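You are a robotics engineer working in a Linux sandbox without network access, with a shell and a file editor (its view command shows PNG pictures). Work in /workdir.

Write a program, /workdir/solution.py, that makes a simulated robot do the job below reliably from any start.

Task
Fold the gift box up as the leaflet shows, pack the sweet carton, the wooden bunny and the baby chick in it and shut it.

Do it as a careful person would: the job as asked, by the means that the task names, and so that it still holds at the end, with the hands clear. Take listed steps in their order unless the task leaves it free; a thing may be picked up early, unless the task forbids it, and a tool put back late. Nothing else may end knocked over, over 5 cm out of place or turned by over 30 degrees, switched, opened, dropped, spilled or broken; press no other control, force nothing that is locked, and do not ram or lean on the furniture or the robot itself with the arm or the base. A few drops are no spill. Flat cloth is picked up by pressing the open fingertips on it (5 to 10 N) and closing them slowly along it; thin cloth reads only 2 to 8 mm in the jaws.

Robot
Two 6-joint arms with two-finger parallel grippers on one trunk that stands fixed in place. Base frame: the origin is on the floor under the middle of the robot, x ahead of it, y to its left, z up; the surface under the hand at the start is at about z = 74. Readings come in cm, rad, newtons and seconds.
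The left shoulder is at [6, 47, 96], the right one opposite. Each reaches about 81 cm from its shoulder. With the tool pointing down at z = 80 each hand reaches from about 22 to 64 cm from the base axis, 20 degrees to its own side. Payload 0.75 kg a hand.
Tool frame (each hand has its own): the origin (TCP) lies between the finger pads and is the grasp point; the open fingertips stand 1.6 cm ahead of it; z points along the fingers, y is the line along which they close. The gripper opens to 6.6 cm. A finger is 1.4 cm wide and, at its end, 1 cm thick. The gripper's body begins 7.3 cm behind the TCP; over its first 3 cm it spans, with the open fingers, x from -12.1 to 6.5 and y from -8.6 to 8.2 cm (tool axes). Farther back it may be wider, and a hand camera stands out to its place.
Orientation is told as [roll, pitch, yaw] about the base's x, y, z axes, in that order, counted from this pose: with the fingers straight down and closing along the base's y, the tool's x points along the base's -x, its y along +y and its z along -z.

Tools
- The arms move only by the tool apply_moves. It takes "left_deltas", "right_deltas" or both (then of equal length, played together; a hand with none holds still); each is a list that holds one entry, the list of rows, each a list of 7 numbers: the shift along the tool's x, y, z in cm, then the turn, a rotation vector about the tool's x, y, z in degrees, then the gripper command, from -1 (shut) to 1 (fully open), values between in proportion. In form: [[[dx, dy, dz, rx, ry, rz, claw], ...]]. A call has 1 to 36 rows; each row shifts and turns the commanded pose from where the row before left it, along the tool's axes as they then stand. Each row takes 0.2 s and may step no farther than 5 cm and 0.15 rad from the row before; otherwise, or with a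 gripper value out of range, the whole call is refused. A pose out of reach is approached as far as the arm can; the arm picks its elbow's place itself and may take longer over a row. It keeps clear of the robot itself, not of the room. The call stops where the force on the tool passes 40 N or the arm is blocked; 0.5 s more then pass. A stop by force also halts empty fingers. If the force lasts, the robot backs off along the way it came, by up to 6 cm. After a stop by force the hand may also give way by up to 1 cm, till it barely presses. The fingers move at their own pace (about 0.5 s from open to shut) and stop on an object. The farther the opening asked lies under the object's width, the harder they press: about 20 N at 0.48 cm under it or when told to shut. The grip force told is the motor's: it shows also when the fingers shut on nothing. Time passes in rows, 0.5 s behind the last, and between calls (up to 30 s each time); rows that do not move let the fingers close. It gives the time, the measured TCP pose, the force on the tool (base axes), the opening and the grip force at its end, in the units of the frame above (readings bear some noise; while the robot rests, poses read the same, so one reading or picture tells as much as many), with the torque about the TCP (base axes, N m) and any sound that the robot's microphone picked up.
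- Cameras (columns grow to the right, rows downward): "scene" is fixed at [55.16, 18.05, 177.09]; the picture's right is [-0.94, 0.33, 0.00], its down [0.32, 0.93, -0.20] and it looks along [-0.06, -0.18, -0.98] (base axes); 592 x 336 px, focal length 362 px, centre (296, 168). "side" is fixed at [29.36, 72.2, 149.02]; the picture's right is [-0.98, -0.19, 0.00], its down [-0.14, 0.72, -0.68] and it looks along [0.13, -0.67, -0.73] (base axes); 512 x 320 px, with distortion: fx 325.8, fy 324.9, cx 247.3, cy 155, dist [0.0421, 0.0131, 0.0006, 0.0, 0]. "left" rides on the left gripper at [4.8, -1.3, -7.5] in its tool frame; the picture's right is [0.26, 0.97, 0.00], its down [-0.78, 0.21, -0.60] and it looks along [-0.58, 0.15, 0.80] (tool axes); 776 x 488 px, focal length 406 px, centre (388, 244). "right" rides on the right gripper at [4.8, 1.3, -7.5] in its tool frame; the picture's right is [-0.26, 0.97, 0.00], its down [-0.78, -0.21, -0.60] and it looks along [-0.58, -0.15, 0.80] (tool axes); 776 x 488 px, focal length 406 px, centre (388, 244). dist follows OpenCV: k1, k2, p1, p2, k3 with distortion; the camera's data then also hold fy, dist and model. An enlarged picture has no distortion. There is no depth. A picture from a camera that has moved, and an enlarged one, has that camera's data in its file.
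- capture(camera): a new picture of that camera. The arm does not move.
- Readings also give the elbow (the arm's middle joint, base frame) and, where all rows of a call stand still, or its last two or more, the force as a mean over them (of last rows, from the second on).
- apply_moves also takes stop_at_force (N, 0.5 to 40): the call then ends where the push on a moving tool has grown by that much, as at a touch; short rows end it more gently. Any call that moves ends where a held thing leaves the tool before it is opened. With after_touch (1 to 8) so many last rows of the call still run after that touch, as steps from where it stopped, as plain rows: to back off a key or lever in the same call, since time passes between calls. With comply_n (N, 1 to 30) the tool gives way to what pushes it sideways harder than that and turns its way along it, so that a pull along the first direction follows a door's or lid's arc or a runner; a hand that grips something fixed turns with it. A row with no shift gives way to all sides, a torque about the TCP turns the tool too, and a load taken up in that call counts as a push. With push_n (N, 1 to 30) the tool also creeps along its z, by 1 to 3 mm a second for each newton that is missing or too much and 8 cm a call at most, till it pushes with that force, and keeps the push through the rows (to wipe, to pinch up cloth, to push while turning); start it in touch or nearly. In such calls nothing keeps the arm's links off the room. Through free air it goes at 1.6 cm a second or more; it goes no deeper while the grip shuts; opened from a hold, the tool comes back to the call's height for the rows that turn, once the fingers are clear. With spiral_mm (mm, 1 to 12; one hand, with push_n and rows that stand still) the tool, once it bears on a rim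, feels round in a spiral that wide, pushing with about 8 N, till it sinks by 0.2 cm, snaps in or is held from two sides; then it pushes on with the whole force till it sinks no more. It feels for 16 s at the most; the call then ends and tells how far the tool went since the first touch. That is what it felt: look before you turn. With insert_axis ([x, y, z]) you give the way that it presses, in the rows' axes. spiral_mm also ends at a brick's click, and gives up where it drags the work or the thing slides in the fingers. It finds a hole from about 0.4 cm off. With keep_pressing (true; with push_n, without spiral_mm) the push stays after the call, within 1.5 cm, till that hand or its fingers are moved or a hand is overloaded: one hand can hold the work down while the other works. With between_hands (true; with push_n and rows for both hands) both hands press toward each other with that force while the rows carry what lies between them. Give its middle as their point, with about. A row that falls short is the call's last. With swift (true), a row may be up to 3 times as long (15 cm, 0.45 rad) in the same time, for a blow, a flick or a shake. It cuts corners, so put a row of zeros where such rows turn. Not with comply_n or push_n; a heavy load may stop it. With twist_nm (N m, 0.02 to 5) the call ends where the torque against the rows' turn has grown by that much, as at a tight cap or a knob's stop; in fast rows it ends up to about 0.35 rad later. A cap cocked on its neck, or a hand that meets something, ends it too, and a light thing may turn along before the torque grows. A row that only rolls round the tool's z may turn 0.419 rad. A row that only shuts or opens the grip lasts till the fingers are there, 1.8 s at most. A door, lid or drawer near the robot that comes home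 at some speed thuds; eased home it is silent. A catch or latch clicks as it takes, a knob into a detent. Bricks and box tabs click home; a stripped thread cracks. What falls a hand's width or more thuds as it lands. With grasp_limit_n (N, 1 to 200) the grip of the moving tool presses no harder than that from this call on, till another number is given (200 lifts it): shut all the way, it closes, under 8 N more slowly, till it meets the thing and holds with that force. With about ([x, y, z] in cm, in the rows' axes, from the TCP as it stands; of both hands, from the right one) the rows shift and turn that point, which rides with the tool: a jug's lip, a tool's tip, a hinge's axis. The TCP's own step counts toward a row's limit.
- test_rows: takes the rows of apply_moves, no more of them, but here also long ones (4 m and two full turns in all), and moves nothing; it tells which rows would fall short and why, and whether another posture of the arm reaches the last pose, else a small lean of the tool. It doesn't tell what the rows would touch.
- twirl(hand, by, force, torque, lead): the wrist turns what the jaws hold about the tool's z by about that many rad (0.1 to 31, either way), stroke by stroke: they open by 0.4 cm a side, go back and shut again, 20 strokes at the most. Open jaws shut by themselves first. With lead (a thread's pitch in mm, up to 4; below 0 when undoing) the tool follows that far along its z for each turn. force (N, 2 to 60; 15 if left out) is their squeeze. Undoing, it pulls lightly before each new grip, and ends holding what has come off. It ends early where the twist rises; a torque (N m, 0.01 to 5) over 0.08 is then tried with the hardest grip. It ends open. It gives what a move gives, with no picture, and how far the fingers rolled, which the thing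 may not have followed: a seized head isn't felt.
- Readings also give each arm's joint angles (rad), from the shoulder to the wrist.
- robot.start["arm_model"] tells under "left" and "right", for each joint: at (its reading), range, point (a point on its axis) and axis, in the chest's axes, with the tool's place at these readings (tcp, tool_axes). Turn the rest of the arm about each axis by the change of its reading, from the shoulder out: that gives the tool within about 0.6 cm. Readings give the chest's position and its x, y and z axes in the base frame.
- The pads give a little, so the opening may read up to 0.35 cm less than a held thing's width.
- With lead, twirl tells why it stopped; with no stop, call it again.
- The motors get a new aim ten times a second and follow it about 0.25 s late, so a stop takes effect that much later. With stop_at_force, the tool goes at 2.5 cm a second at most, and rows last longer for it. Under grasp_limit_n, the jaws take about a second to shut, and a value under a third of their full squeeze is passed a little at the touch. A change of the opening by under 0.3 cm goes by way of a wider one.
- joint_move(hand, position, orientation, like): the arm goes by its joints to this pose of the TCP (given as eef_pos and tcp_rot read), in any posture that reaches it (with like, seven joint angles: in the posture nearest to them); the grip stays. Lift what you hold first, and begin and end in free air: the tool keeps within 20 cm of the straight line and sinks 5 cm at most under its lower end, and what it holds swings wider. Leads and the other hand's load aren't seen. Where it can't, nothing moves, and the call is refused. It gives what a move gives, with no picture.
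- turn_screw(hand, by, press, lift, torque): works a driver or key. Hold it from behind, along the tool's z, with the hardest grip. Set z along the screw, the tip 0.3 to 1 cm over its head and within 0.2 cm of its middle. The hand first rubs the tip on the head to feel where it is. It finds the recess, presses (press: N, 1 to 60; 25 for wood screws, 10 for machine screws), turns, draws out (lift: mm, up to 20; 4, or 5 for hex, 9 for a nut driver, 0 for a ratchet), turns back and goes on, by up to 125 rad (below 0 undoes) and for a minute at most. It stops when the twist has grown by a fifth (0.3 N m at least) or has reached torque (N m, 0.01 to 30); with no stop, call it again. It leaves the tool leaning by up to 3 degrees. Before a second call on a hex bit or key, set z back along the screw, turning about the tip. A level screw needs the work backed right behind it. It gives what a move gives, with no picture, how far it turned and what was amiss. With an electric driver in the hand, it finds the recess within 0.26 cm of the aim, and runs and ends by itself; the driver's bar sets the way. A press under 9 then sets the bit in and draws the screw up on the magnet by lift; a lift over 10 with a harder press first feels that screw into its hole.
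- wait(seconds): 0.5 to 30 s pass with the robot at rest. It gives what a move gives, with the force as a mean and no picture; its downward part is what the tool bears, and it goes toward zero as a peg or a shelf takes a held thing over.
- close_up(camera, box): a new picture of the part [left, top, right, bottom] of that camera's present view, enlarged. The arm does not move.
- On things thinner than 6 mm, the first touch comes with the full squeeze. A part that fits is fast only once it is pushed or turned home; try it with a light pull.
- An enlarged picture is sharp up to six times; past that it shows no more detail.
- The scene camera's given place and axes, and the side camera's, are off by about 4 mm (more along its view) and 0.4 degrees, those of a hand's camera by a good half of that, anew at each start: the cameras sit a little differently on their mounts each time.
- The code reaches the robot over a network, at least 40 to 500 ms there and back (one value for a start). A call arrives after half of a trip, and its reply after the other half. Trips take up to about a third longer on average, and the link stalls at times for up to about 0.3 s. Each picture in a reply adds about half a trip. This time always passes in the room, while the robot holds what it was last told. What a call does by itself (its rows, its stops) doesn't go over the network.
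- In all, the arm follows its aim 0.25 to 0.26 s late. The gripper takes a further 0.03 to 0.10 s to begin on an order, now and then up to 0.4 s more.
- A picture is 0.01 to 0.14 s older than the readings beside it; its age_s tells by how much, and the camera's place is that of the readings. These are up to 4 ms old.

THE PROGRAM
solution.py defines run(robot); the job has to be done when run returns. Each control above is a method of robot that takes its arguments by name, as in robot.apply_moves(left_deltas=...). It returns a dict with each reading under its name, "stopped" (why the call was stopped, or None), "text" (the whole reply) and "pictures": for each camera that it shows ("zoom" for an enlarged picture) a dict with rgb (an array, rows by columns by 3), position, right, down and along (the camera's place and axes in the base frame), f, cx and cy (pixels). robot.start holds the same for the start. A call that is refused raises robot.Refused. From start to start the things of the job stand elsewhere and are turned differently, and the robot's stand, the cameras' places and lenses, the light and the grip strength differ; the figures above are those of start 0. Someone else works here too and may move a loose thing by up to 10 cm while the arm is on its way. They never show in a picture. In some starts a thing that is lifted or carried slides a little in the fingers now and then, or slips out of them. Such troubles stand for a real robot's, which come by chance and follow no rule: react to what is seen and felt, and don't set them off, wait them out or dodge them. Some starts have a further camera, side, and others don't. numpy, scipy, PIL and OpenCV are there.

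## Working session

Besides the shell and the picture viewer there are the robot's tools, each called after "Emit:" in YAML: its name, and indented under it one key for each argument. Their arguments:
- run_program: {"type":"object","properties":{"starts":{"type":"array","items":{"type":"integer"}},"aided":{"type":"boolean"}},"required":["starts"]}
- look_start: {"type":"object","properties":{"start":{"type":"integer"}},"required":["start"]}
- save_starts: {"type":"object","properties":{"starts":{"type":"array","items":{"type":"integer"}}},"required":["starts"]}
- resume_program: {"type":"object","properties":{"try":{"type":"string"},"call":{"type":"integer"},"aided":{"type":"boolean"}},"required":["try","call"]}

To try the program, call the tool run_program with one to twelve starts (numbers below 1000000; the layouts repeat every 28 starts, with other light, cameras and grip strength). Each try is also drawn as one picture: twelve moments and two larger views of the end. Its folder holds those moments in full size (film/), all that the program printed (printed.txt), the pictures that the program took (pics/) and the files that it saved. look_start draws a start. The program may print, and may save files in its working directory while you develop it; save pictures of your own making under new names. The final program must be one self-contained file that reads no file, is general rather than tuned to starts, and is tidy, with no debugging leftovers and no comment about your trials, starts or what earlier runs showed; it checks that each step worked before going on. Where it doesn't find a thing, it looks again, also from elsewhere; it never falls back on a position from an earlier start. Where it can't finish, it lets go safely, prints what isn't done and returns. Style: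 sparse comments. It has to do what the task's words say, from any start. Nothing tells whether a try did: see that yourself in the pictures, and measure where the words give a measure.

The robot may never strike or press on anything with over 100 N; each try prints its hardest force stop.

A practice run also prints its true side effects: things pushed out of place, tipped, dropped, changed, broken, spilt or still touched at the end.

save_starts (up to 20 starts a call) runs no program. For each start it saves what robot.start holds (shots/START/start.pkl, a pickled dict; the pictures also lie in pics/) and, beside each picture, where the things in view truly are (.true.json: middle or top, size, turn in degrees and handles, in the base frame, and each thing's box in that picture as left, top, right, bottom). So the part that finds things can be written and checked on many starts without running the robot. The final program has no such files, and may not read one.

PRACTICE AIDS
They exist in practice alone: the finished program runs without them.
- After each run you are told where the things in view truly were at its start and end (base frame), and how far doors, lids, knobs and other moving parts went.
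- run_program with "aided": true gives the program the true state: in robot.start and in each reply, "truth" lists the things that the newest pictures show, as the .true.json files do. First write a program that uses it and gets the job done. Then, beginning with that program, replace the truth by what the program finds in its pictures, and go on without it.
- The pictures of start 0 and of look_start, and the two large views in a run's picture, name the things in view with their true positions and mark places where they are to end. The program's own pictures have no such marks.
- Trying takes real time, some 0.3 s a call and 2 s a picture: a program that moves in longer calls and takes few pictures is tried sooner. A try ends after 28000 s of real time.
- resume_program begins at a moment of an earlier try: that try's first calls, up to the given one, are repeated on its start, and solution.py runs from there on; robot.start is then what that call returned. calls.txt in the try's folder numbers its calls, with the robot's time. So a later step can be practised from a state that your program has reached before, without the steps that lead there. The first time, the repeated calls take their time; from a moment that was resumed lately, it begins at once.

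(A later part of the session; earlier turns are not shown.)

```bash
cd /workdir; cat m_core.py m_box.py m_room.py
```

```text
import math
import re
from collections import Counter
from contextlib import suppress
from functools import cache, lru_cache

import cv2
import numpy as np
from scipy.ndimage import map_coordinates
from scipy.optimize import least_squares
from scipy.spatial.transform import Rotation

TABLE = 74.0
HANDS = ("left", "right")
TIP = 1.6  # fingertips ahead of the TCP
X, Y, Z = np.eye(3)
DOWN = np.diag([-1.0, 1.0, -1.0])
JOINTS = [0, 1, 3, 4, 5, 6]
LAG = np.array([4.8, 2.8, 8.8, 3.6, 2.3, 5.6]) / 1000  # joint friction, as the angle by which a joint trails
LAG_LOADED = np.array([0.0, 1.4, 0.0, 0.0, 0.0, 0.0]) / 1000  # this and the next two: rad for each N m
GIVE = np.array([12.0, 3.5, 5.0, 40.0, 9.0, 40.0]) / 1000
SAG = np.array([0.0, 2.9, 2.0, 10.0, 8.0, 0.0]) / 1000


class Failed(Exception):
    """A step went wrong and may be tried again."""


class Stuck(Exception):
    """The job can't be finished."""


def unit(v):
    v = np.asarray(v, float)
    return v / np.linalg.norm(v, axis=-1, keepdims=True)


def rot(v):
    return cv2.Rodrigues(np.asarray(v, float))[0]


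def turn(axis, degrees):
    return rot(np.asarray(axis, float) * np.radians(degrees))


def rotvec(R):
    return Rotation.from_matrix(R).as_rotvec()


def from_rpy(rpy):
    return Rotation.from_euler("xyz", rpy).as_matrix() @ DOWN


def cross(a, b):
    return np.array([a[1] * b[2] - a[2] * b[1], a[2] * b[0] - a[0] * b[2], a[0] * b[1] - a[1] * b[0]])


def tool_axes(along, closing):
    z = along / math.hypot(*along)
    x = cross(closing, z)
    x = x / math.hypot(*x)
    return np.array([x, cross(z, x), z]).T


class Arm:
    """Kinematics of one arm. True poses are those of the fingertips, with the joints' offsets added."""

    def __init__(self, name, start):
        m = start["arm_model"][name]
        chest = np.array([0.0, 0.0, round(start["chest position"][2], 1)])
        self.name = name
        self.at = np.array(m["at"])[JOINTS]
        self.points = np.array(m["point"])[JOINTS] + chest
        self.axes = unit(np.array(m["axis"])[JOINTS])
        self.limits = np.array(m["range"])[JOINTS]
        self.R = Rotation.from_matrix(np.array(m["tool_axes"]).T).as_matrix()
        self.tip = np.array(m["tcp"]) + chest + TIP * self.R[:, 2]
        self.offset = np.zeros(6)
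        self.measure()
        self.grip = 1.0
        self.read(start)
        self.reset()
        self.sent, self.lessons = (self.raw[0] + [0.15, 0.05, 0.9], DOWN), 0
        cam = start["pictures"][name]
        axes = self.raw[1].T @ np.column_stack([cam["right"], cam["down"], cam["along"]])
        self.told_mount = np.array([4.8, -1.3 if name == "left" else 1.3, -7.5 - TIP]), Rotation.from_matrix(axes).as_matrix()
        self.mount = self.told_mount

    def measure(self):
        tip, _, P, A = self.chain(np.zeros(6))
        self.shoulder, self.sense = P[1], np.sign(A[0, 2])
        self.upper, self.fore, self.hand = (np.linalg.norm(v) for v in (P[2] - P[1], P[4] - P[2], tip - P[4]))
        self.crook = math.atan2(*(P[2] - P[1])[::2])

    def read(self, r):
        n = self.name
        R = from_rpy(r[n + "_tcp_rot"])
        self.raw = (np.array(r[n + "_eef_pos"]) + TIP * R[:, 2], R)
        self.q = self.ik(*self.raw, np.array(r[n + "_joint angles"])[JOINTS])[0]
        self.gap = r[n + "_finger_gap"]
        self.force = np.array(r[n + "_force"])

    def reset(self):
        self.sent = self.raw
        self.lead = np.zeros(6)
        self.q_goal = self.q.copy()
        self.push, self.twist = np.zeros(3), 0.0

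    def learn(self):
        """Corrects the reckoning of the commanded pose by where a move through free air has left the arm."""
        self.lessons += 1
        miss = self.pose[0] - self.goal[0]
        if np.linalg.norm(miss) > 0.9:
            self.sent = self.fk(self.q + self.lead - self.slack(self.q, np.zeros(3))[1])
        else:
            self.sent = (self.sent[0] + np.clip(miss, -0.5, 0.5) * max(1 / (self.lessons + 1), 0.15), self.sent[1])

    def slack(self, q, force):
        """How far each joint trails its command, and how far it gives way under the arm's weight, that force and the hand's twist."""
        p, _, P, A = self.chain(q)
        masses = np.array([(P[1] + P[2]) / 2, (P[2] + P[4]) / 2, 0.6 * P[4] + 0.4 * p])
        borne = np.array([7.8, 6.9, 8.8]) * (np.arange(6)[:, None] <= [1, 2, 4])
        lever = borne @ masses - borne.sum(1)[:, None] * P
        weight = (lever[:, 0] * A[:, 1] - lever[:, 1] * A[:, 0]) / 100
        return LAG + LAG_LOADED * np.abs(weight), SAG * weight - GIVE * (np.cross(A, p - P) @ force / 100 + self.twist * A[:, 2])

    def chain(self, q):
        R, t, P, A = np.eye(3), np.zeros(3), np.empty((6, 3)), np.empty((6, 3))
        for i in range(6):
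            P[i], A[i] = R @ self.points[i] + t, R @ self.axes[i]
            R = R @ rot(self.axes[i] * (q[i] - self.at[i]))
            t = P[i] - R @ self.points[i]
        return R @ self.tip + t, R @ self.R, P, A

    def fk(self, q):
        return self.chain(q)[:2]

    def ik(self, p, R, q):
        q = np.array(q, float)
        for _ in range(25):
            p0, R0, P, A = self.chain(q)
            e = np.r_[p - p0, 20 * cv2.Rodrigues(R @ R0.T)[0].ravel()]
            if np.abs(e).max() < 2e-3:
                break
            J = np.vstack([np.cross(A, p0 - P).T, 20 * A.T])
            d = J.T @ np.linalg.solve(J @ J.T + 0.05 * np.eye(6), e)
            q = np.clip(q + d * min(1.0, 0.4 / np.abs(d).max()), *self.limits.T)
        return q, np.abs(e).max()

    def posture(self, p, R):
        """Joint angles for this pose with the elbow up and the wrist bent down, how far it is out of reach, and the elbow."""
        x, y, z = p - self.hand * R[:, 2] - self.shoulder
        r, heading, a, b = math.hypot(x, y), math.atan2(y, x), self.upper, self.fore
        bend = math.acos(min(max((r * r + z * z - a * a - b * b) / (2 * a * b), -1), 1))
        rise = math.atan2(r, z) - math.atan2(b * math.sin(bend), a + b * math.cos(bend))
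        ch, sh, c, s = math.cos(heading), math.sin(heading), math.cos(rise + bend), math.sin(rise + bend)
        W = np.array([[ch * c, sh * c, -s], [-sh, ch, 0], [ch * s, sh * s, c]]) @ R
        q = np.array([self.sense * heading, rise - self.crook, bend + self.crook, self.sense * math.atan2(W[1, 2], W[0, 2]),
                      math.acos(min(W[2, 2], 1)), self.sense * math.atan2(W[2, 1], -W[2, 0])])
        elbow = self.shoulder + a * np.array([ch * math.sin(rise), sh * math.sin(rise), math.cos(rise)])
        return q, max(math.hypot(r, z) - a - b, 0), elbow

    @property
    def pose(self):
        return self.fk(self.q + self.offset)

    @property
    def goal(self):
        return self.fk(self.q_goal + self.offset)

    def camera(self, q=None):
        p, R = self.fk((self.q if q is None else q) + self.offset)
        return p + R @ self.mount[0], R @ self.mount[1]
from m_core import *

# ---------------------------------------------------------------- the box
# Box frame: origin under the middle of the floor, x toward the lid, y to the left; z = 0 is the card's mid-plane.
CARD = 0.2
LONG, WIDE, HIGH = 9.07, 5.35, 6.0
LID_AT, TUCK_AT, EAR_AT, WING_AT, TOP_AT, INNER_AT = 11.35, 21.83, 8.85, 8.27, 15.07, 15.57


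def mirrored(half):
    return half + [(x, -y) for x, y in half[::-1]]


def box_panels():
    """name: (parent, point on the crease, its axis, outline in the flat blank)"""
    panels = {
        "floor": (None, (0, 0), Z, mirrored([(WIDE, LONG), (-WIDE, LONG)])),
        "front": ("floor", (-WIDE, 0), Y, mirrored([(-10.24, 0.2), (-10.55, 0.8), (-11.33, 1.1), (-11.33, EAR_AT), (-WIDE, EAR_AT)])),
        "back": ("floor", (WIDE, 0), -Y, mirrored([(LID_AT, EAR_AT), (WIDE, EAR_AT)])),
        "lid": ("back", (LID_AT, 0), -Y, mirrored([(TUCK_AT, WING_AT), (LID_AT, WING_AT)])),
        "tuck": ("lid", (TUCK_AT, 0), -Y, mirrored([(27.26, 5.62), (27.1, 6.48), (26.62, 7.18), (25.92, 7.66), (25.06, 7.84), (TUCK_AT, 7.84)])),
    }
    ear = [(11.17, EAR_AT), (11.0, 11.32), (9.57, 13.78), (5.97, 13.78), (5.58, 13.42), (5.58, EAR_AT)]
    wing = [(21.34, WING_AT), (19.49, 13.44), (15.94, 13.44), (14.63, 12.55), (13.51, 11.65), (12.62, 10.76), (12.03, 9.87), (11.7, 9.0), (11.58, WING_AT)]
    sides = [
        ("front ear", "front", EAR_AT, [(-x, y) for x, y in ear]),
        ("back ear", "back", EAR_AT, ear),
        ("wing", "lid", WING_AT, wing),
        ("outer", "floor", LONG, [(5.44, LONG), (5.44, TOP_AT), (-5.44, TOP_AT), (-5.44, LONG)]),
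        ("top", "outer", TOP_AT, [(5.1, TOP_AT), (5.1, INNER_AT), (-5.1, INNER_AT), (-5.1, TOP_AT)]),
        ("inner", "top", INNER_AT, [(5.1, INNER_AT), (4.85, 21.38), (3.9, 21.38), (3.7, 21.58), (1.95, 21.58), (1.75, 21.38), (-1.75, 21.38),
                                    (-1.95, 21.58), (-3.7, 21.58), (-3.9, 21.38), (-4.85, 21.38), (-5.1, INNER_AT)]),
    ]
    for side, s in zip(HANDS, (1, -1)):
        for name, parent, at, outline in sides:
            parent = parent if parent in panels else f"{side} {parent}"
            panels[f"{side} {name}"] = (parent, (0, s * at), s * X, [(x, s * y) for x, y in outline])
    return panels


PANELS = box_panels()
NAMES = list(PANELS)
INDEX = {name: i for i, name in enumerate(NAMES)}
GRID = 20  # cells a cm in the map of the flat blank


def flat_map():
    labels = np.full((44 * GRID, 48 * GRID), -1, np.int32)
    for i, (_, _, _, outline) in enumerate(PANELS.values()):
        corners = ((np.array(outline) + [14, 24]) * GRID - 0.5)[:, ::-1]
        cv2.fillPoly(labels, [np.round(corners * 16).astype(np.int32)], i, shift=4)
    return labels


LABELS = flat_map()


def label_at(x, y):
    i = np.clip(((x + 14) * GRID).astype(int), 0, LABELS.shape[0] - 1)
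    j = np.clip(((y + 24) * GRID).astype(int), 0, LABELS.shape[1] - 1)
    return LABELS[i, j]


def edge_samples(step=0.45):
    """Points along the panels' edges: panel, place, direction and outward normal, in the flat blank."""
    out = []
    for i, (_, _, _, outline) in enumerate(PANELS.values()):
        poly = np.c_[outline, np.zeros(len(outline))]
        sign = np.sign(np.cross(poly, np.roll(poly, -1, 0))[:, 2].sum())
        for a, b in zip(poly, np.roll(poly, -1, 0)):
            length = np.linalg.norm(b - a)
            n = int((length - 0.4) / step)
            for s in 0.2 + (np.arange(n) + 0.5) / max(n, 1) * (length - 0.4):
                t = (b - a) / length
                out.append((i, a + s * t, t, sign * np.cross(t, Z)))
    return [np.array(column) for column in zip(*out)]


EDGE_PANEL, EDGE_AT, EDGE_ALONG, EDGE_OUT = edge_samples()


class Box:
    """state: x, y, yaw, then the fold of each crease; angles in degrees."""

    def __init__(self, state):
        self.state = np.array(state, float)
        n = len(NAMES)
        self.R, self.t = np.empty((n, 3, 3)), np.empty((n, 3))
        self.R[0], self.t[0] = turn(Z, state[2]), [state[0], state[1], TABLE + CARD / 2]
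        for i in range(1, n):
            parent, at, axis, _ = PANELS[NAMES[i]]
            k, at = INDEX[parent], np.array([*at, 0.0])
            self.R[i] = self.R[k] @ turn(axis, state[2 + i])
            self.t[i] = self.t[k] + (self.R[k] - self.R[i]) @ at

    def __getitem__(self, name):
        return self.state[2 + INDEX[name]]

    def over(self, side):
        """How far a side's inner wall is rolled over its outer wall."""
        return self[f"{side} top"] + self[f"{side} inner"]

    def placed(self, place):
        return Box(np.r_[place, self.state[3:]])

    def folded(self, folds):
        state = self.state.copy()
        for name, angle in folds.items():
            state[2 + INDEX[name]] = angle
        return box_of(tuple(state))

    def point(self, p, panel="floor"):
        i = INDEX[panel]
        return np.asarray(p, float) @ self.R[i].T + self.t[i]

    def vector(self, v, panel="floor"):
        return np.asarray(v, float) @ self.R[INDEX[panel]].T

    def local(self, p, panel="floor"):
        i = INDEX[panel]
        return (np.asarray(p, float) - self.t[i]) @ self.R[i]

    def edges(self, k, lift):
        R = self.R[EDGE_PANEL[k]]
        return np.einsum("nij,nj->ni", R, EDGE_AT[k]) + R[:, :, 2] * lift[:, None] + self.t[EDGE_PANEL[k]]

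    def cast(self, origin, rays, panels=None):
        """The first panel that each ray meets (-1 for none) and how far along the ray it lies."""
        label, depth = np.full(len(rays), -1), np.full(len(rays), np.inf)
        for i in range(len(NAMES)) if panels is None else panels:
            o, d = (origin - self.t[i]) @ self.R[i], rays @ self.R[i]
            s = np.clip(-o[2] / (d[:, 2] + 1e-12), -1e4, 1e4)
            hit = (label_at(o[0] + s * d[:, 0], o[1] + s * d[:, 1]) == i) & (s > 0) & (s < depth)
            label[hit], depth[hit] = i, s[hit]
        return label, depth


@lru_cache(500)
def box_of(state):
    return Box(state)


def flat_box(x, y, yaw):
    return Box(np.r_[x, y, yaw, np.zeros(len(NAMES) - 1)])
from m_box import *

# ---------------------------------------------------------------- clearance
PLATFORM_EDGE, PLATFORM_TOP = 17.0, 83.0


def gap_of(grip):
    return 3.3 * (grip + 1)


def grip_of(gap):
    return gap / 3.3 - 1


@cache
def hand_blocks(grip, loaded=False):
    """The gripper's half y > 0 as blocks in the frame of its fingertips: middles and half sizes. The first four are a finger."""
    g = gap_of(grip) / 2
    spans = [(-w, w, g, g + t, near, far) for w, t, near, far in [(0.7, 1.0, 0, 2.5), (1.5, 1.6, 2.5, 4.5), (2.6, 2.5, 4.5, 7), (3.0, 2.5, 7, 9)]]
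    spans += [(-3, 3, -8.6, 8.6, 8.9, 12), (3, 6.5, -3, 3, 8.5, 11.5), (-12.3, -3, -2.8, 2.8, 10.5, 16), (-3.2, 3.2, -3.5, 3.5, 12, 24)]
    spans += [(-3.3, 3.3, -g, g, -0.5, 1.5)] * loaded
    spans = np.array(spans, np.float32).reshape(-1, 3, 2) * np.float32([[1], [1], [-1]])
    return spans.mean(2), np.abs(spans[:, :, 1] - spans[:, :, 0]) / 2


@cache
def hand_points(grip):
    points = []
    for middle, half in zip(*hand_blocks(grip)):
        grid = np.stack(np.meshgrid(*[np.linspace(-1, 1, 2 + int(h)) for h in half]), -1).reshape(-1, 3)
        points.append(middle + grid[np.abs(grid).max(1) == 1] * half)
    points = np.concatenate(points)
    points = points[points[:, 1] >= 0]
    return np.r_[points, points * [1, -1, 1]]


def panel_points():
    x, y = (a.ravel() for a in np.meshgrid(np.arange(-10.5, 28, 1.5), np.arange(-21, 22, 1.5)))
    label = label_at(x, y)
    return np.r_[label[label >= 0], EDGE_PANEL[::2]], np.r_[np.c_[x, y, 0 * x][label >= 0], EDGE_AT[::2]]


SPOT_PANEL, SPOT_AT = panel_points()


def box_cloud(box, touched=()):
    """Points on the card, each with the first block of the hand that has to keep off it."""
    first = np.where(np.isin(SPOT_PANEL, [INDEX[name] for name in touched]), 3, 0)
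    return np.c_[np.einsum("nij,nj->ni", box.R[SPOT_PANEL], SPOT_AT) + box.t[SPOT_PANEL], first].astype(np.float32)


def arm_cloud(arm, p, R, grip):
    elbow, wrist = arm.posture(p, R)[2], p - arm.hand * R[:, 2]
    ring = 3.2 * np.array([(np.cos(a), np.sin(a), 0) for a in np.arange(8) * np.pi / 4]) @ tool_axes(wrist - elbow, Z + 0.01 * X).T
    points = np.r_[hand_points(grip) @ R.T + p, (np.linspace(elbow, wrist, 12)[:, None] + ring).reshape(-1, 3)]
    return np.c_[points, np.zeros(len(points))].astype(np.float32)


def off_platform(p, R, grip):
    out = hand_points(grip) @ R.T + p - [PLATFORM_EDGE, 0, PLATFORM_TOP]
    return np.maximum(out[:, 0], out[:, 2]).min()


def leeway(arm, p, R, grip, force=(0, 0, 0)):
    """How readily the robot takes the command for this pose, which it keeps off its platform by its own readings; on the scale of a clearance."""
    q = arm.posture(p, R)[0] - arm.offset
    return 2 * off_platform(*arm.fk(q - (arm.slack(q, force)[1] if np.any(force) else 0)), grip) - 0.4


def clearance(arm, p, R, grip, cloud, elbow, loaded=False):
    """How near the hand and the forearm come to these points and the platform, and the hand behind its tips to the table."""
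    middle, half = hand_blocks(grip, loaded)
    local = np.float32(R.T) @ cloud[:, :3].T - np.float32(R.T @ p)[:, None]
    x, y, z = local
    close = x * x + y * y + (z + 11) ** 2 < 280
    d = np.abs(np.array([x[close], np.abs(y[close]), z[close]]) - middle[:, :, None]) - half[:, :, None]
    d = np.sqrt((np.maximum(d, 0) ** 2).sum(1)) + np.minimum(d.max(1), 0)
    near = d[np.arange(len(d))[:, None] >= cloud[close, 3]].min(initial=5.0)
    low = p + (middle * [1, 0, 1]) @ R.T - (half + middle * Y) @ np.abs(R.T)
    near = min(near, low[1:, 2].min() - TABLE)
    if (np.maximum(low[:, 0] - PLATFORM_EDGE, low[:, 2] - PLATFORM_TOP) < 2.5).any():
        near = min(near, off_platform(p, R, grip), leeway(arm, p, R, grip))
    link = np.float32(R.T @ (elbow - p) + arm.hand * Z)
    z = z + np.float32(arm.hand)
    t = np.clip((x * link[0] + y * link[1] + z * link[2]) / (link @ link), 0, 1)
    return float(min(near, np.sqrt(((x - t * link[0]) ** 2 + (y - t * link[1]) ** 2 + (z - t * link[2]) ** 2).min(initial=1e4)) - 4.0))
```

```bash
cd /workdir; cat m_task.py
```

```text
from m_plan import *

# ---------------------------------------------------------------- folding
PRELOADS = (3.6, 4.4, 3.0)
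# each gift's way into the box, as y there and height over its final place; the bunny shoves the carton aside to make room
WAYS_IN = {"carton": [(-3.8, 1.5), (-3.8, 0)], "bunny": [(1.3, 1.5), (1.3, 0.3), (-0.45, 0.3), (0, 0.3), (0, 0)], "chick": [(4.5, 1.4), (3.95, 0.2), (3.95, 0)]}


def rim_stance(p, inward, edge, tilt, lean, camera):
    """The pose with the lowest corner of the shut fingers' back at p, facing an edge of the card.

    The tool tilts along the edge and leans away from the card; its camera looks along the edge (1) or against it (-1)."""
    R = tool_axes(-Z, cross(camera * edge, -Z))
    R = turn(cross(inward, Z), lean) @ turn(cross(Z, edge), tilt) @ R
    return p - R[:, 1] * np.sign(R[:, 1] @ inward) - 0.7 * R[:, 0] * np.sign(R[:, 0] @ edge), R


def side_wall(h):
    return tuple(f"{h} {part}" for part in ("outer", "top", "inner", "front ear", "back ear"))


class Folder(Planner):
    def __init__(self, robot):
        super().__init__(robot)
        self.bent = {}

    def pressing(self, kind, g, seeds, spread, force, grip=-1, limit=6.5):
        """Ways to press the blank on the table: a place and a stance."""
        def plan(x, y, *stance):
            R = self.stance(g, *stance)
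            return way(self.at(g, x, min(y, limit), CARD) + Z * bear(R, Z, gap_of(grip)), R, grip, -force * Z), ("floor", *side_wall(g)[:3])
        return Hold(kind, plan, seeds, spread, force)

    def on_floor(self, g):
        """Ways to press the floor with both open fingertips, so that the blank can't turn."""
        def plan(x, y, heading, lean):
            R = turn(Z, -SIDE[g] * heading) @ self.stance(g, -lean, 0, 0)
            return way(self.at(g, x, min(y, 6.5), CARD) + Z * bear(R, Z), R, 1, -20 * Z), ("floor", "front", *side_wall(g)[:3])
        return Hold("floor", plan, [(-1, 2, 55, 35), (-1, 5, 70, 47), (0, 2, 20, 30)], (1.5, 2, 12, 8), 20)

    def on_flap(self, g):
        return self.pressing("flap", g, [(0, 18.5, 0, 17, -90), (0, 18.5, 0, 35, 90)], (0, 0.5, 0, 8, 0), 18, 1, 19.5)

    def on_front(self, g):
        """Ways to pinch the standing front wall."""
        def plan(y, out, camera):
            R = self.stance(g, 0, out, camera)
            return way(self.box.folded({"front": 91}).point([-WIDE - 3.6, SIDE[g] * min(y, 5.5), 0], "front"), R, grip_of(3)), ("front",)
        now, upright = (box.point([-WIDE - 4.8, 0, 0], "front") for box in (self.box, self.box.folded({"front": 91})))
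        return Hold("front", plan, [(2.8, 35, -90), (4, 30, 90), (1.4, 33, -90)], (1, 7, 0), 7, pinch=True, entry=now - upright)

    def on_tuck(self, g):
        """Ways to pinch the standing tuck flap."""
        def plan(out, aside, camera):
            c, s = polar(out)
            R = tool_axes(self.box.vector([-c, -SIDE[g] * s, 0], "tuck"), self.box.vector([0, 0, -SIDE[g] * camera], "tuck"))
            return way(self.box.point([TUCK_AT + 2.0, SIDE[g] * aside, 0], "tuck"), R, 0), ("tuck", "lid")
        return Hold("tuck", plan, [(35, 4, 1), (55, 5, 1), (55, 5, -1)], (12, 0.5, 0), 2, pinch=True)

    def behind(self, g):
        """Ways to set a finger behind the box, so that it can't slide away."""
        def plan(y, height, *stance):
            R, n = self.stance(g, *stance), -self.box.vector(Z, "back")
            return way(self.box.point([WIDE + height, SIDE[g] * y, 0], "back") + n * (0.1 + bear(R, n)), R, -1), ("back", "lid")
        return Hold("behind", plan, [(3, 3.5, 45, 65, camera) for camera in (0, 90, 180)], (1, 0.5, 8, 6, 30), 0)

    def catch_edge(self, h, p, R, inward, more=0.0):
        """Sets the shut fingertips on the table and slides them to p, against an edge. Gives how far from p it was felt, and the force on it."""
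        arm, preload = self.arms[h], PRELOADS[(self.attempt - 1) % len(PRELOADS)] + more
        self.travel(h, p - 0.8 * inward + Z, R, -1)
        self.settle(h)
        self.move(h, way(p - 0.8 * inward, speed=3), way(push=-4 * Z), way(push=-9 * Z))
        level, down = p + (arm.pose[0] - p) * Z, 2.5
        self.move(h, way(level - 0.8 * inward, push=-3 * Z), way(level, push=preload * inward - 4 * Z, speed=2), *[way(push=preload * inward - f * Z) for f in (3, down)])
        for _ in range(5):
            stuck, hovering = (arm.pose[0] - p) @ inward < -0.4, arm.pose[0][2] > level[2] + 0.06
            if not (stuck or hovering):
                break
            down += 3 if hovering else -1.2  # rubber that sticks on the table slides once it presses less
            self.move(h, way(push=preload * inward - down * Z))
        error = level - p + np.interp((arm.pose[0] - p) @ inward, (-1.1, -0.4, 0, 0.6), (-0.7, 0, 0, 0.6)) * inward
        self.move(h, way(p + error, push=preload * inward - max(down - 1, 1.5) * Z))
        return error, preload

    def brace(self, g, twist):
        """Has the holding hand twist the blank about the upright with that many N m."""
        arm = self.arms[g]
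        arm.twist = twist
        self.move(g, way(push=arm.push))

    def lift_back(self, h):
        """Raises back wall, lid and tuck flap as one, by the flap's side edge."""
        inward, ahead = self.along(h, 0, -1, 0), self.box.vector(X)

        def pose(a, tilt):
            c, s = polar(a)
            ce, se = polar(a + min(a / 4, 3))
            R = turn(self.box.vector([ce, 0, se]), -SIDE[h] * np.interp(a, (0, 2, 10, 20, 36), (-4, 9, 14, 16, 35))) @ self.stance(h, -tilt, 0, 0)
            return self.at(h, WIDE + 17.7 * c, 7.84, 17.7 * s) - R[:, 1] * np.sign(R[:, 1] @ inward) + 0.7 * R[:, 0] * np.sign(R[:, 0] @ ahead), R

        def plan(tilt):
            return [(way(*pose(a, tilt), -1), self.box.folded({"back": b, "lid": b / 4}), ("tuck", "lid")) for a, b in ((0, 0), (3, 2), (20, 17), (44, 38))]

        def act(tilt):
            error, preload = self.catch_edge(h, *pose(0, tilt), inward, 1.0 * (self.box["back"] < 3))
            arc = [way(pose(a, tilt)[0] + error, pose(a, tilt)[1], push=preload * inward, speed=12) for a in (0.5, 1.2, 2, 3, 6, 10, 15, 20, 25, 30, 35, 40, 44)]
            self.move(h, *arc)
            self.wait(6)
            self.move(h, *arc[-2:-5:-1], way(), way(arc[-4][0] - 2.5 * inward))
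            return {"back": 12, "lid": 0}
        return Step(h, plan, [(14,)], (4,), act, self.on_floor(OTHER[h]))

    def bend_back(self, h, angle):
        """Hooks the shut fingers behind the tuck flap and bends the back wall over."""
        now = self.box["back"]
        start = max(now - 14, 5)
        deep, rest = 7.84 - min(2.84, 17.8 * np.radians(now - start) * 0.8), max(0.6 * angle - 14, start)

        def pose(a, y, *option):
            c, s = polar(a)
            stance = (np.interp(a, (start, angle), ends) for ends in zip(option[:3], option[3:]))
            return self.at(h, WIDE + 17.8 * c + 0.9 * s, y, 17.8 * s - 0.9 * c), self.stance(h, *stance)

        def plan(*option):
            return [(way(*pose(start, y, *option), -1), self.box, touched) for y, touched in ((10.5, ()), (deep, ("tuck", "lid")))] + \
                   [(way(*pose(a + 6, 5, *option), -1), self.box.folded({"back": a, "lid": 9}), ("tuck", "lid")) for a in np.linspace(now + 10, angle, 5)]

        def act(*option):
            self.travel(h, *pose(start, 10.5, *option), -1)
            self.move(h, way(*pose(start, deep, *option), speed=8), *[way(*pose(a, 5, *option), speed=12) for a in np.linspace(start, angle + 6, 14)[1:]])
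            self.wait(8 if angle > 100 else 5)
            self.bent["back"] = angle
            self.move(h, *[way(*pose(a, 5, *option), speed=12) for a in np.linspace(angle, rest, 8)], way(*pose(rest, 11, *option)))
            return {"back": 0.58 * angle, "lid": 5}
        if now < 40:
            return Step(h, plan, [(0, 48, 90, 0, 48, 90)], (8, 2, 15, 8, 6, 20), act, self.on_floor(OTHER[h]))
        return Step(h, plan, [(0, 40, 60, 0, 20, 30), (0, 40, 0, 0, 25, 0)], (8, 4, 25, 8, 8, 25), act, self.on_flap(OTHER[h]))

    def carry(self, h, place):
        """Moves the box by its standing tuck flap."""
        boxes = [self.box.placed(at) for at in np.linspace(self.box.state[:3], place, 7)]

        def pose(box, out, aside, back=0.0):
            c, s = polar(out)
            R = tool_axes(box.vector([-c, -SIDE[h] * s, 0], "tuck"), box.vector([0, 0, -SIDE[h]], "tuck"))
            return box.point([TUCK_AT + 1.0, SIDE[h] * aside, 0], "tuck") - back * R[:, 2], R

        def plan(*option):
            raised = [(p + 3 * Z, R) for p, R in (pose(box, *option) for box in boxes[::6])]
            return [(way(*pose(box, *option), 0), box, ("tuck", "lid")) for box in boxes[::3]] + \
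                   [(way(*at, 0), box, ("tuck", "lid")) for box, up in zip(boxes[::6], raised) for at in (up, pose(box, *option, 7))]

        def act(*option):
            path = [pose(box, *option) for box in boxes]
            self.travel(h, *pose(self.box, *option, 7), 1)
            self.confirm()
            self.move(h, way(*path[0], speed=8), way(grip=-1), way(), way(), way())
            self.carrying = True
            self.move(h, *[way(p + 3 * Z, R, speed=6) for p, R in path], way(), way())
            self.carrying, self.box = False, boxes[-1]
            self.move(h, way(*path[-1], speed=4), way(), way(grip=1), way(), way(), way(*pose(self.box, *option, 7), speed=8))
            return {}
        return Step(h, plan, [(30, 4), (55, 5)], (12, 0.5), act)

    def lift_front(self, h):
        """Raises the front wall by its edge."""
        forward, edge = self.box.vector(X), self.along(h, 0, 1, 0)

        def pose(a, aside, tilt, camera):
            c, s = polar(a)
            r = np.interp(a, (30, 62), (5.98, 4.8))
            return rim_stance(self.at(h, -WIDE - r * c - 0.1 * s, aside, r * s), forward, edge, tilt, np.interp(a, (0, 6, 17), (-4, 10, 16)), camera)

        def plan(*option):
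            return [(way(*pose(a, *option), -1), self.box.folded({"front": a}), ("front",)) for a in (0, 6, 17, 50, 95)]

        def act(*option):
            def arc(*angles):
                error, preload = self.catch_edge(h, *pose(0, *option), forward)
                self.move(h, *[way(pose(a, *option)[0] + error, pose(a, *option)[1], push=np.interp(a, (45, 72), (preload, 0)) * forward, speed=8) for a in angles])
            # a first short lift leaves the edge off the table, where the fingers get a safe hold of it
            arc(2, 4, 6, 11, 17, 24)
            self.wait(2)
            self.move(h, way(), way(pose(0, *option)[0] - 0.8 * forward + 1.5 * Z, pose(0, *option)[1]))
            arc(2, 4, 6, 11, 17, 25, *np.linspace(33, 100, 11))
            self.wait(5)
            self.move(h, way(self.at(h, -9, option[0], 5.2), speed=8), way(self.at(h, -9.5, option[0], 7)))
            return {"front": 50}
        hold = self.pressing("far floor", OTHER[h], [(2, 3, -22, 30, 182)], (0.7, 0.5, 7, 7, 20), 18)
        return Step(h, plan, [(3.5, 11, 1), (3.5, 11, -1)], (0.4, 3, 0), act, hold)

    def bend(self, h, name, spot, angle, seeds, spread, hold):
        """Pushes a panel over at a spot on its back and keeps it there a while, so that it springs back to stand square."""
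        now = self.box[name]

        def pose(a, *option):
            R = self.stance(h, *(np.interp(a, (45, 148), ends) for ends in zip(option[:3], option[-3:])))
            box = self.box.folded({name: a})
            n = -box.vector(Z, name)
            overhang = 1.2 * np.clip(R[:, 2] @ n, 0, 0.6)  # the panel's free edge then rides on the finger's flank
            return box.point([spot[0], SIDE[h] * spot[1], 0], name) + n * (0.1 + overhang + bear(R, n)), R

        def plan(*option):
            return [(way(*pose(now - 22, *option), -1), self.box, ())] + [(way(*pose(a, *option), -1), self.box.folded({name: a}), (name,)) for a in np.linspace(now, angle, 7)]

        def act(*option):
            self.travel(h, *pose(now - 22, *option), -1)
            self.move(h, *[way(*pose(a, *option), speed=6) for a in np.linspace(now - 22, angle, 18)[1:]])
            self.wait(8)
            self.bent[name] = angle
            self.move(h, *[way(*pose(a, *option), speed=8) for a in np.linspace(angle, 67, 7)[1:]])
            return {name: 0.59 * angle}
        return Step(h, plan, seeds, spread, act, hold)

    def bend_front(self, h, angle):
        return self.bend(h, "front", (-WIDE - 4.8, 2.2), angle, [(-22, 12, 90)], (6, 8, 20), self.on_flap(OTHER[h]))

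    def fold_ear(self, h, wall, angle):
        x, seeds = (8.3, [(3, 45, 82, -24, 59, 70)]) if wall == "back" else (-8.3, [(-15, 8, 135, -7, 9, 185), (-18, 38, 40, -12, 62, 76)])
        return self.bend(h, f"{h} {wall} ear", (x, EAR_AT + 3.9), angle, seeds, (10, 10, 30) * 2, self.on_front(OTHER[h]))

    def fold_wing(self, h, angle):
        seeds = [(4, 68, 150, -50, 69, 182), (5, 60, 85, -45, 59, -80)]
        return self.bend(h, f"{h} wing", (16.8, WING_AT + 4.1), angle, seeds, (10, 8, 30) * 2, self.on_tuck(OTHER[h]))

    def square_back(self, h):
        """Pulls the back wall upright by its ear."""
        name = f"{h} back ear"
        boxes = [self.box.folded({"back": a, name: 90}) for a in (self.box["back"], 90)]

        def pose(box, tilt, camera, back=0):
            R = self.stance(h, 90 - box["back"] - tilt, 0, camera)
            return box.point([8.4, SIDE[h] * (EAR_AT + 3.6), 0], name) - back * R[:, 2], R

        def plan(*option):
            return [(way(*pose(box, *option), grip_of(2)), box, (name, f"{h} front ear")) for box in boxes]

        def act(*option):
            self.travel(h, *pose(boxes[0], *option, 5), grip_of(3))
            self.move(h, way(*pose(boxes[0], *option), speed=6), *[way(grip=-1)] * 4)
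            self.move(h, way(*pose(boxes[1], *option), push=-4 * Z, speed=2), *[way(push=-4 * Z)] * 15)
            self.move(h, way(), *[way(grip=grip_of(3))] * 3, way(*pose(boxes[1], *option, 5), speed=8))
            return {"back": 85, name: 90}
        return Step(h, plan, [(45, 0), (38, 180)], (6, 0), act, self.on_front(OTHER[h]))

    def rolled(self, h, outer, over):
        top = min(0.7 * over, 90)
        return self.box.folded({f"{h} outer": outer, f"{h} top": top, f"{h} inner": over - top})

    def lift_side(self, h):
        """Bends a side flap's free end up by its edge."""
        inward, edge = self.along(h, 0, -1, 0), -self.box.vector(X)

        def pose(a, x, tilt):
            c, s = polar(a)
            return rim_stance(self.at(h, x, 15.4 + 5.98 * c, 5.98 * s), inward, edge, np.interp(a, (2, 20), (7, tilt)), np.interp(a, (0, 9, 33), (-4, 10, 25)), -1)

        def plan(*option):
            return [(way(*pose(a, *option), -1), self.rolled(h, 0, a), (f"{h} inner",)) for a in (0, 20, 33, 62)]

        def act(*option):
            error, preload = self.catch_edge(h, *pose(0, *option), inward)
            self.move(h, *[way(pose(a, *option)[0] + error + np.interp(a, (0, 14), (0, 0.4)) * inward, pose(a, *option)[1], push=-preload * self.along(h, 0, *polar(a)), speed=8)
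                           for a in (2, 5, 9, 19, 33, 48, 62)])
            self.wait(4)
            self.move(h, way(*pose(45, *option), speed=8), way(pose(30, *option)[0] - 3 * inward))
            return {f"{h} top": 5, f"{h} inner": 23}
        return Step(h, plan, [(0, 0)], (0.4, 5), act, self.on_front(OTHER[h]))

    def leaning(self, h, lean, tilt, camera):
        """Tool axes that close across a side wall, and the way out of the box along their closing line."""
        inward = self.along(h, 0, -1, 0)
        R = turn(cross(inward, Z), lean) @ self.stance(h, -tilt, 0, camera)
        return R, -R[:, 1] * np.sign(R[:, 1] @ inward)

    def on_side(self, h, box, lean, reach, x, tilt, camera=0):
        """The pose with the shut fingers on the back of a side's inner wall, that far from its crease."""
        R, out = self.leaning(h, lean, tilt, camera)
        n = -box.vector(Z, f"{h} inner")
        under = (5.8 - reach) * np.tan(np.radians(np.clip(90 - lean - box[f"{h} outer"] - box.over(h), 0, 35)))
        return box.point([x, SIDE[h] * (INNER_AT + reach), 0], f"{h} inner") + n * (0.1 + under + bear(R, n, -1)) + 0.5 * out, R, -1

    def raise_side(self, h):
        """Gets under a side wall's lifted end and pushes the wall up against the ears."""
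        inward, over = self.along(h, 0, -1, 0), self.box.over(h)
        boxes = [self.rolled(h, *a) for a in ((10, over + 28), (24, max(over + 28, 54)), (44, 63), (66, 68), (89, 80), (62, 62), (40, 36))]

        def entry(x, tilt, late):
            R, out = self.leaning(h, 28, tilt, 0)
            edges = [self.rolled(h, 0, over + a).point([x, SIDE[h] * 21.4, 0], f"{h} inner") for a in (0, 10, 22)]
            under = R[:, 2] * min(edges[0][2] - TABLE - 0.65, 1.6) / -R[2, 2] + out + 0.3 * inward
            return [way(edges[0] + under - 1.8 * inward, R, -1)] + [way(edge + under, speed=4) for edge in edges]

        def course(x, tilt, late):
            return [way(*self.on_side(h, box, lean, reach, x, np.interp(box[f"{h} outer"], (0, 90), (tilt, late))), speed=6)
                    for box, lean, reach in zip(boxes, (28, 26, 22, 20, 20, 20, 22), (3.6, 3, 2.8, 2.6, 2.6, 2.6, 2.6))]

        def plan(*option):
            return [(point, box, side_wall(h)) for point, box in zip(entry(*option)[:1] + course(*option), [self.box] + boxes)]

        def act(*option):
            self.travel(h, *entry(*option)[0][:3])
            self.move(h, *entry(*option), *course(*option)[:5], *[way()] * 15)
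            self.move(h, *course(*option)[5:])
            return {f"{h} outer": 48, f"{h} top": 10, f"{h} inner": 28}
        return Step(h, plan, [(0, 0, 28)], (0.4, 5, 4), act, self.on_front(OTHER[h]))

    def crease_side(self, h):
        """Pushes a raised side wall against the ears and presses the narrow strip on its top flat."""
        arm, inward = self.arms[h], self.along(h, 0, -1, 0)
        outer, top, inner = (self.box[name] for name in side_wall(h)[:3])
        boxes = [self.box.folded(dict(zip(side_wall(h), folds))) for folds in [(a, top, inner) for a in np.linspace(outer, 91, 4)] + [(90, 20, 70)]]

        def path(x, tilt, late, camera):
            poses = [self.on_side(h, box, lean, 0.4, x, np.interp(box[f"{h} outer"], (50, 90), (tilt, late)), camera) for box, lean in zip(boxes, (16, 14, 11, 8, 0))]
            return [(poses[0][0] - 2 * inward, *poses[0][1:])] + poses

        def plan(*option):
            return [(way(*pose), box, side_wall(h)) for pose, box in zip(path(*option), [self.box] + boxes)]

        def act(*option):
            poses = path(*option)
            self.travel(h, *poses[0])
            self.settle(h)
            self.move(h, *[way(*pose, speed=4) for pose in poses[1:-1]])
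            self.move(h, way(*poses[-1], push=inward - 2 * Z, speed=2), way(push=2 * inward - 8 * Z), way(push=3 * inward - 14 * Z))
            start = arm.pose[0]
            for force in (6, 8, 10, 11):
                self.press(h, force * inward - 23 * Z)
                if arm.pose[0][2] < start[2] - 0.3 or (arm.pose[0] - start) @ inward > 1:
                    break
            self.wait(3)
            self.move(h, way(push=2 * inward - 8 * Z), way(), way(poses[-1][0] - 1.5 * inward + 1.5 * Z, speed=4), way(poses[-1][0] - 5 * inward + 4 * Z))
            return {f"{h} outer": 50, f"{h} top": 45, f"{h} inner": 45}
        return Step(h, plan, [(0, 15, 22, 180), (0.8, 16, 38, 0)], (0.4, 6, 3, 0), act, self.on_front(OTHER[h]))

    def roll_side(self, h):
        """Takes a creased side wall between the fingers, rolls it over the ears and draws its tabs into their slots."""
        arm, inward, outer = self.arms[h], self.along(h, 0, -1, 0), self.box[f"{h} outer"]
        boxes = [self.rolled(h, *a) for a in [(a, 110) for a in np.linspace(outer, 90, 3)] + [(90, a) for a in (122, 143, 162, 180)]]

        def path(x, first, tilt, late):
            first = max(first, 22)
            wide = np.interp(first, (22, 42), (5.2, 3))
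            # the tool's lean, its opening and its depth below the ridge
            course = [(first, wide, 0.9), (first / 2 + 9, wide / 2 + 1.5, 0.9), (17, 3, 0.9), (8, 2.6, 1.3), (2, 2.2, 2), (0, 1.5, 2.5), (0, 0.7, 2.5)]
            poses = []
            for box, (lean, gap, deep) in zip(boxes, course):
                R, out = self.leaning(h, lean, np.interp(lean, (4, 22), (late, tilt)), 180)
                aside = 0.1 + deep * np.tan(np.radians(max(lean + box[f"{h} outer"] - 90, 0))) - gap / 2
                poses.append((box.point([x, SIDE[h] * TOP_AT, 0], f"{h} outer") - deep * self.along(h, 0, *polar(90 - lean)) + aside * out, R, grip_of(gap)))
            return [(poses[0][0] - 2 * inward + 2.5 * Z, *poses[0][1:])] + poses

        def plan(*option):
            return [(way(*pose), box, side_wall(h)) for pose, box in zip(path(*option), [self.box] + boxes)]

        def act(*option):
            poses = path(*option)
            p, R, _ = poses[-1]
            self.travel(h, *poses[0])
            self.settle(h)
            self.move(h, *[way(*pose, speed=4) for pose in poses[1:4]])
            for pose in poses[4:-1]:
                self.move(h, way(*pose, speed=2), way())
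                if arm.pose[0][2] > pose[0][2] + 1.3:
                    raise Failed("the side wall does not go between the fingers")
            for lift in (0.3, 0.7, 1.2):
                self.move(h, way(p + lift * Z, R, -1, speed=1), *[way()] * 5, grasp_limit_n=10)
                if arm.gap < 0.8:
                    break
            if 0.3 < arm.gap < 1.3:
                self.move(h, way(), way(), way(p - 0.9 * Z, push=-6 * Z, speed=2), way(push=-6 * Z), grasp_limit_n=3)
            self.move(h, way(grip=grip_of(2.5), push=-3 * Z), way(), way(p - 4.5 * R[:, 2], speed=8), grasp_limit_n=200)
            return {f"{h} outer": 90, f"{h} top": 88, f"{h} inner": 92}
        return Step(h, plan, [(-0.6, 26, 6, 18), (0.8, 30, 40, 26)], (0.3, 3, 6, 4), act, self.on_front(OTHER[h]))

    def click_side(self, h):
        """Presses a rolled wall down till its tabs click."""
        def pose(x, *stance):
            R = self.stance(h, *stance)
            return self.at(h, x, 8.85, HIGH + 0.3) + Z * bear(R, Z), R

        def plan(*option):
            return [(way(*pose(*option), -1), self.box, side_wall(h)[:3])]

        def act(*option):
            p, R = pose(*option)
            self.travel(h, p + 1.5 * Z, R, -1)
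            self.move(h, way(p, speed=3), way(push=-6 * Z), way(push=-14 * Z), *[way(push=-23 * Z)] * 3)
            self.move(h, way(), way(p + 3 * Z, speed=8))
            return {f"{h} outer": 90, f"{h} top": 90, f"{h} inner": 90}
        return Step(h, plan, [(0, -14, 4, 180), (0, -33, 4, 0)], (0.3, 6, 2, 8), act, self.on_front(OTHER[h]))

    def pack(self, h, gift):
        arm, wide = self.arms[h], grip_of(gift.width + 1.5)

        def poses(ahead, out, flip, pick_ahead, pick_out):
            R = turn(Z, gift.heading + flip - self.box.state[2]) @ self.stance(h, ahead + pick_ahead, out + pick_out, 180)
            S = self.stance(h, ahead, out, 180)
            height, x = 0.25 + bear(R, Z, gift.width + 1.5), 0.5 - 0.6 * polar(flip)[0] * (gift.name == "bunny")
            course = [self.box.point([x, y, 0.1 + max(height, 0.15 + bear(S, Z, gift.width)) + up]) for y, up in WAYS_IN[gift.name]]
            return gift.foot + height * Z, R, [course[0] + 7 * Z] + course, S

        def plan(*option):
            p, R, course, S = poses(*option)
            return [(way(p + up * Z, R, wide), self.box, ()) for up in (0, 8)] + [None] + \
                   [(way(goal, S, grip_of(gift.width)), self.box, ("floor",)) for goal in (course[0], course[1], course[-1])]

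        def set_down(R, course):
            self.travel(h, course[0], R, load=gift.width)
            self.settle(h)
            self.move(h, way(course[1], speed=8))
            if abs(arm.gap - gift.width) > 1.3 or arm.pose[0][2] > course[1][2] + 0.9:
                raise Failed(f"the {gift.name} did not get down")
            self.move(h, *[way(p, speed=3) for p in course[2:]], way())
            self.carrying = False
            self.move(h, way(grip=grip_of(arm.gap + 0.78)), way(), way(), way(course[-1] + 1.2 * Z, speed=3), way(course[1] + 2 * Z), way(course[0], speed=8), grasp_limit_n=200)

        def act(*option):
            p, R, course, S = poses(*option)
            self.travel(h, p + 5.5 * Z, R, wide)
            self.settle(h)
            self.confirm()
            p = p + self.aim(h, gift)
            self.move(h, way(p + 4 * Z, speed=6), way(p), way(), way(grip=-1), *[way()] * 5, grasp_limit_n=14)
            if abs(arm.gap - gift.width) > 1.3:
                raise Failed(f"the {gift.name} is not in the fingers")
            self.carrying = True
            try:
                self.move(h, way(p + 8 * Z, speed=10))
                set_down(S, course)
            except Failed:
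                if self.carrying and arm.gap > 1.5:
                    self.back_out(h)
                    set_down(R, [p + 8 * Z, p + 1.5 * Z, p])
                raise
            self.note({gift.name: Gift(gift.name, [*course[-1][:2], TABLE + CARD], self.box.state[2] - option[2])})
            return {}
        seeds = [(-18, 0, flip, 0, 0) for flip in (0, 180) + (90, 270) * (gift.name == "chick")]
        return Step(h, plan, seeds, (2, 0.7, 0, 2.5, 0.7 if gift.name == "chick" else 1.6), act)

    def fold_tuck(self, h, angle):
        """Pinches the tuck flap from the side and turns it about its crease."""
        now, left = self.box["tuck"], self.box.folded({"tuck": 0.6 * angle})

        def bent(a):
            return self.box.folded({"tuck": a, "lid": self.box["lid"] + min((a - now) / 2, 9)})

        def pose(box, slant, camera, back=0.0):
            c, s = polar(slant)
            R = tool_axes(box.vector([-s, -SIDE[h] * c, 0], "tuck"), box.vector([0, 0, camera], "tuck"))
            return box.point([TUCK_AT + 2.8, SIDE[h] * 5.8, 0], "tuck") - back * R[:, 2], R

        def plan(*option):
            boxes = [bent(a) for a in np.linspace(now, angle, 5)]
            return [(way(*pose(self.box, *option, 5), 0), self.box, ("tuck",))] + [(way(*pose(box, *option), -0.9), box, ("tuck", f"{h} wing")) for box in boxes]

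        def act(*option):
            self.travel(h, *pose(self.box, *option, 5), 0.3)
            self.move(h, way(*pose(self.box, *option), speed=6), *[way(grip=-1)] * 4)
            self.move(h, *[way(*pose(bent(a), *option), speed=5) for a in np.linspace(now, angle, 12)[1:]])
            self.wait(7)
            self.move(h, way(*pose(bent(0.8 * angle), *option), speed=5), way(*pose(left, *option)), *[way(grip=-0.4)] * 3, way(*pose(left, *option, 6), speed=8))
            return {"tuck": 0.59 * angle}
        return Step(h, plan, [(17, 1), (17, -1)], (10, 0), act, self.behind(OTHER[h]))

    def shut_lid(self, h):
        """Brings the lid down with a finger on the tuck flap, which it bends in, and then with the other one on the lid."""
        back, tuck, total = self.box["back"], self.box["tuck"], self.box["back"] + self.box["lid"]
        course = [(total, tuck - 25), (total, tuck)] + [(total + 14, tuck + 16)] * bool(total < 125) + [c for c in [(122, 98), (138, 112)] if c[0] > total + 18]
        course = (course + [(max(total, 148), 113), (157, 111)]) * bool(total < 157)
        boxes, ends = ([self.box.folded({"lid": a - back, "tuck": t}) for a, t in part] for part in (course, ((167, 100), (180, 90))))

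        def path(y, out, first, last, camera):
            def axes(a):
                R = self.stance(h, np.interp(a, (100, 150), (first, last)), out, camera)
                return R, R[:, 1] * np.sign(R[:, 1] @ self.box.vector(X))
            poses = []
            for box, (a, _) in zip(boxes, course):
                (R, rear), n = axes(a), -box.vector(Z, "tuck")
                p = box.point([TUCK_AT + 2.7, SIDE[h] * y, 0], "tuck") + n * (0.1 + 0.7 * abs(R[:, 0] @ n) + max(n @ rear, 0))
                poses.append((p + 2.25 * rear, R, grip_of(4.5)))
            R, rear = axes(180)
            lid = [(box.point([TUCK_AT - 4.2, SIDE[h] * y, 0], "lid") + Z * (0.1 + 0.7 * abs(R[2, 0])) - 3.2 * rear, R, grip_of(6.4)) for box in ends]
            return (poses or [(lid[0][0] + 4 * Z, *lid[0][1:])]) + lid

        def plan(*option):
            return [(way(*pose), box, ("tuck", "lid")) for pose, box in zip(path(*option), [self.box] + boxes[1:] + ends)]

        def act(*option):
            poses = path(*option)
            self.travel(h, *poses[0])
            for pose in poses[1:]:
                self.move(h, way(*pose, speed=4))
            self.move(h, way(push=-6 * Z))
            if self.arms[h].pose[0][2] < poses[-1][0][2] + 0.6:
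                self.wait(10)
            self.move(h, way(poses[-1][0] + 5 * Z, speed=5))
            return {"lid": 178 - back, "tuck": 90}
        return Step(h, plan, [(0, 25, 0, -12, 90), (0, 25, 0, -12, -90)], (1, 8, 8, 4, 0), act, self.behind(OTHER[h]))
```

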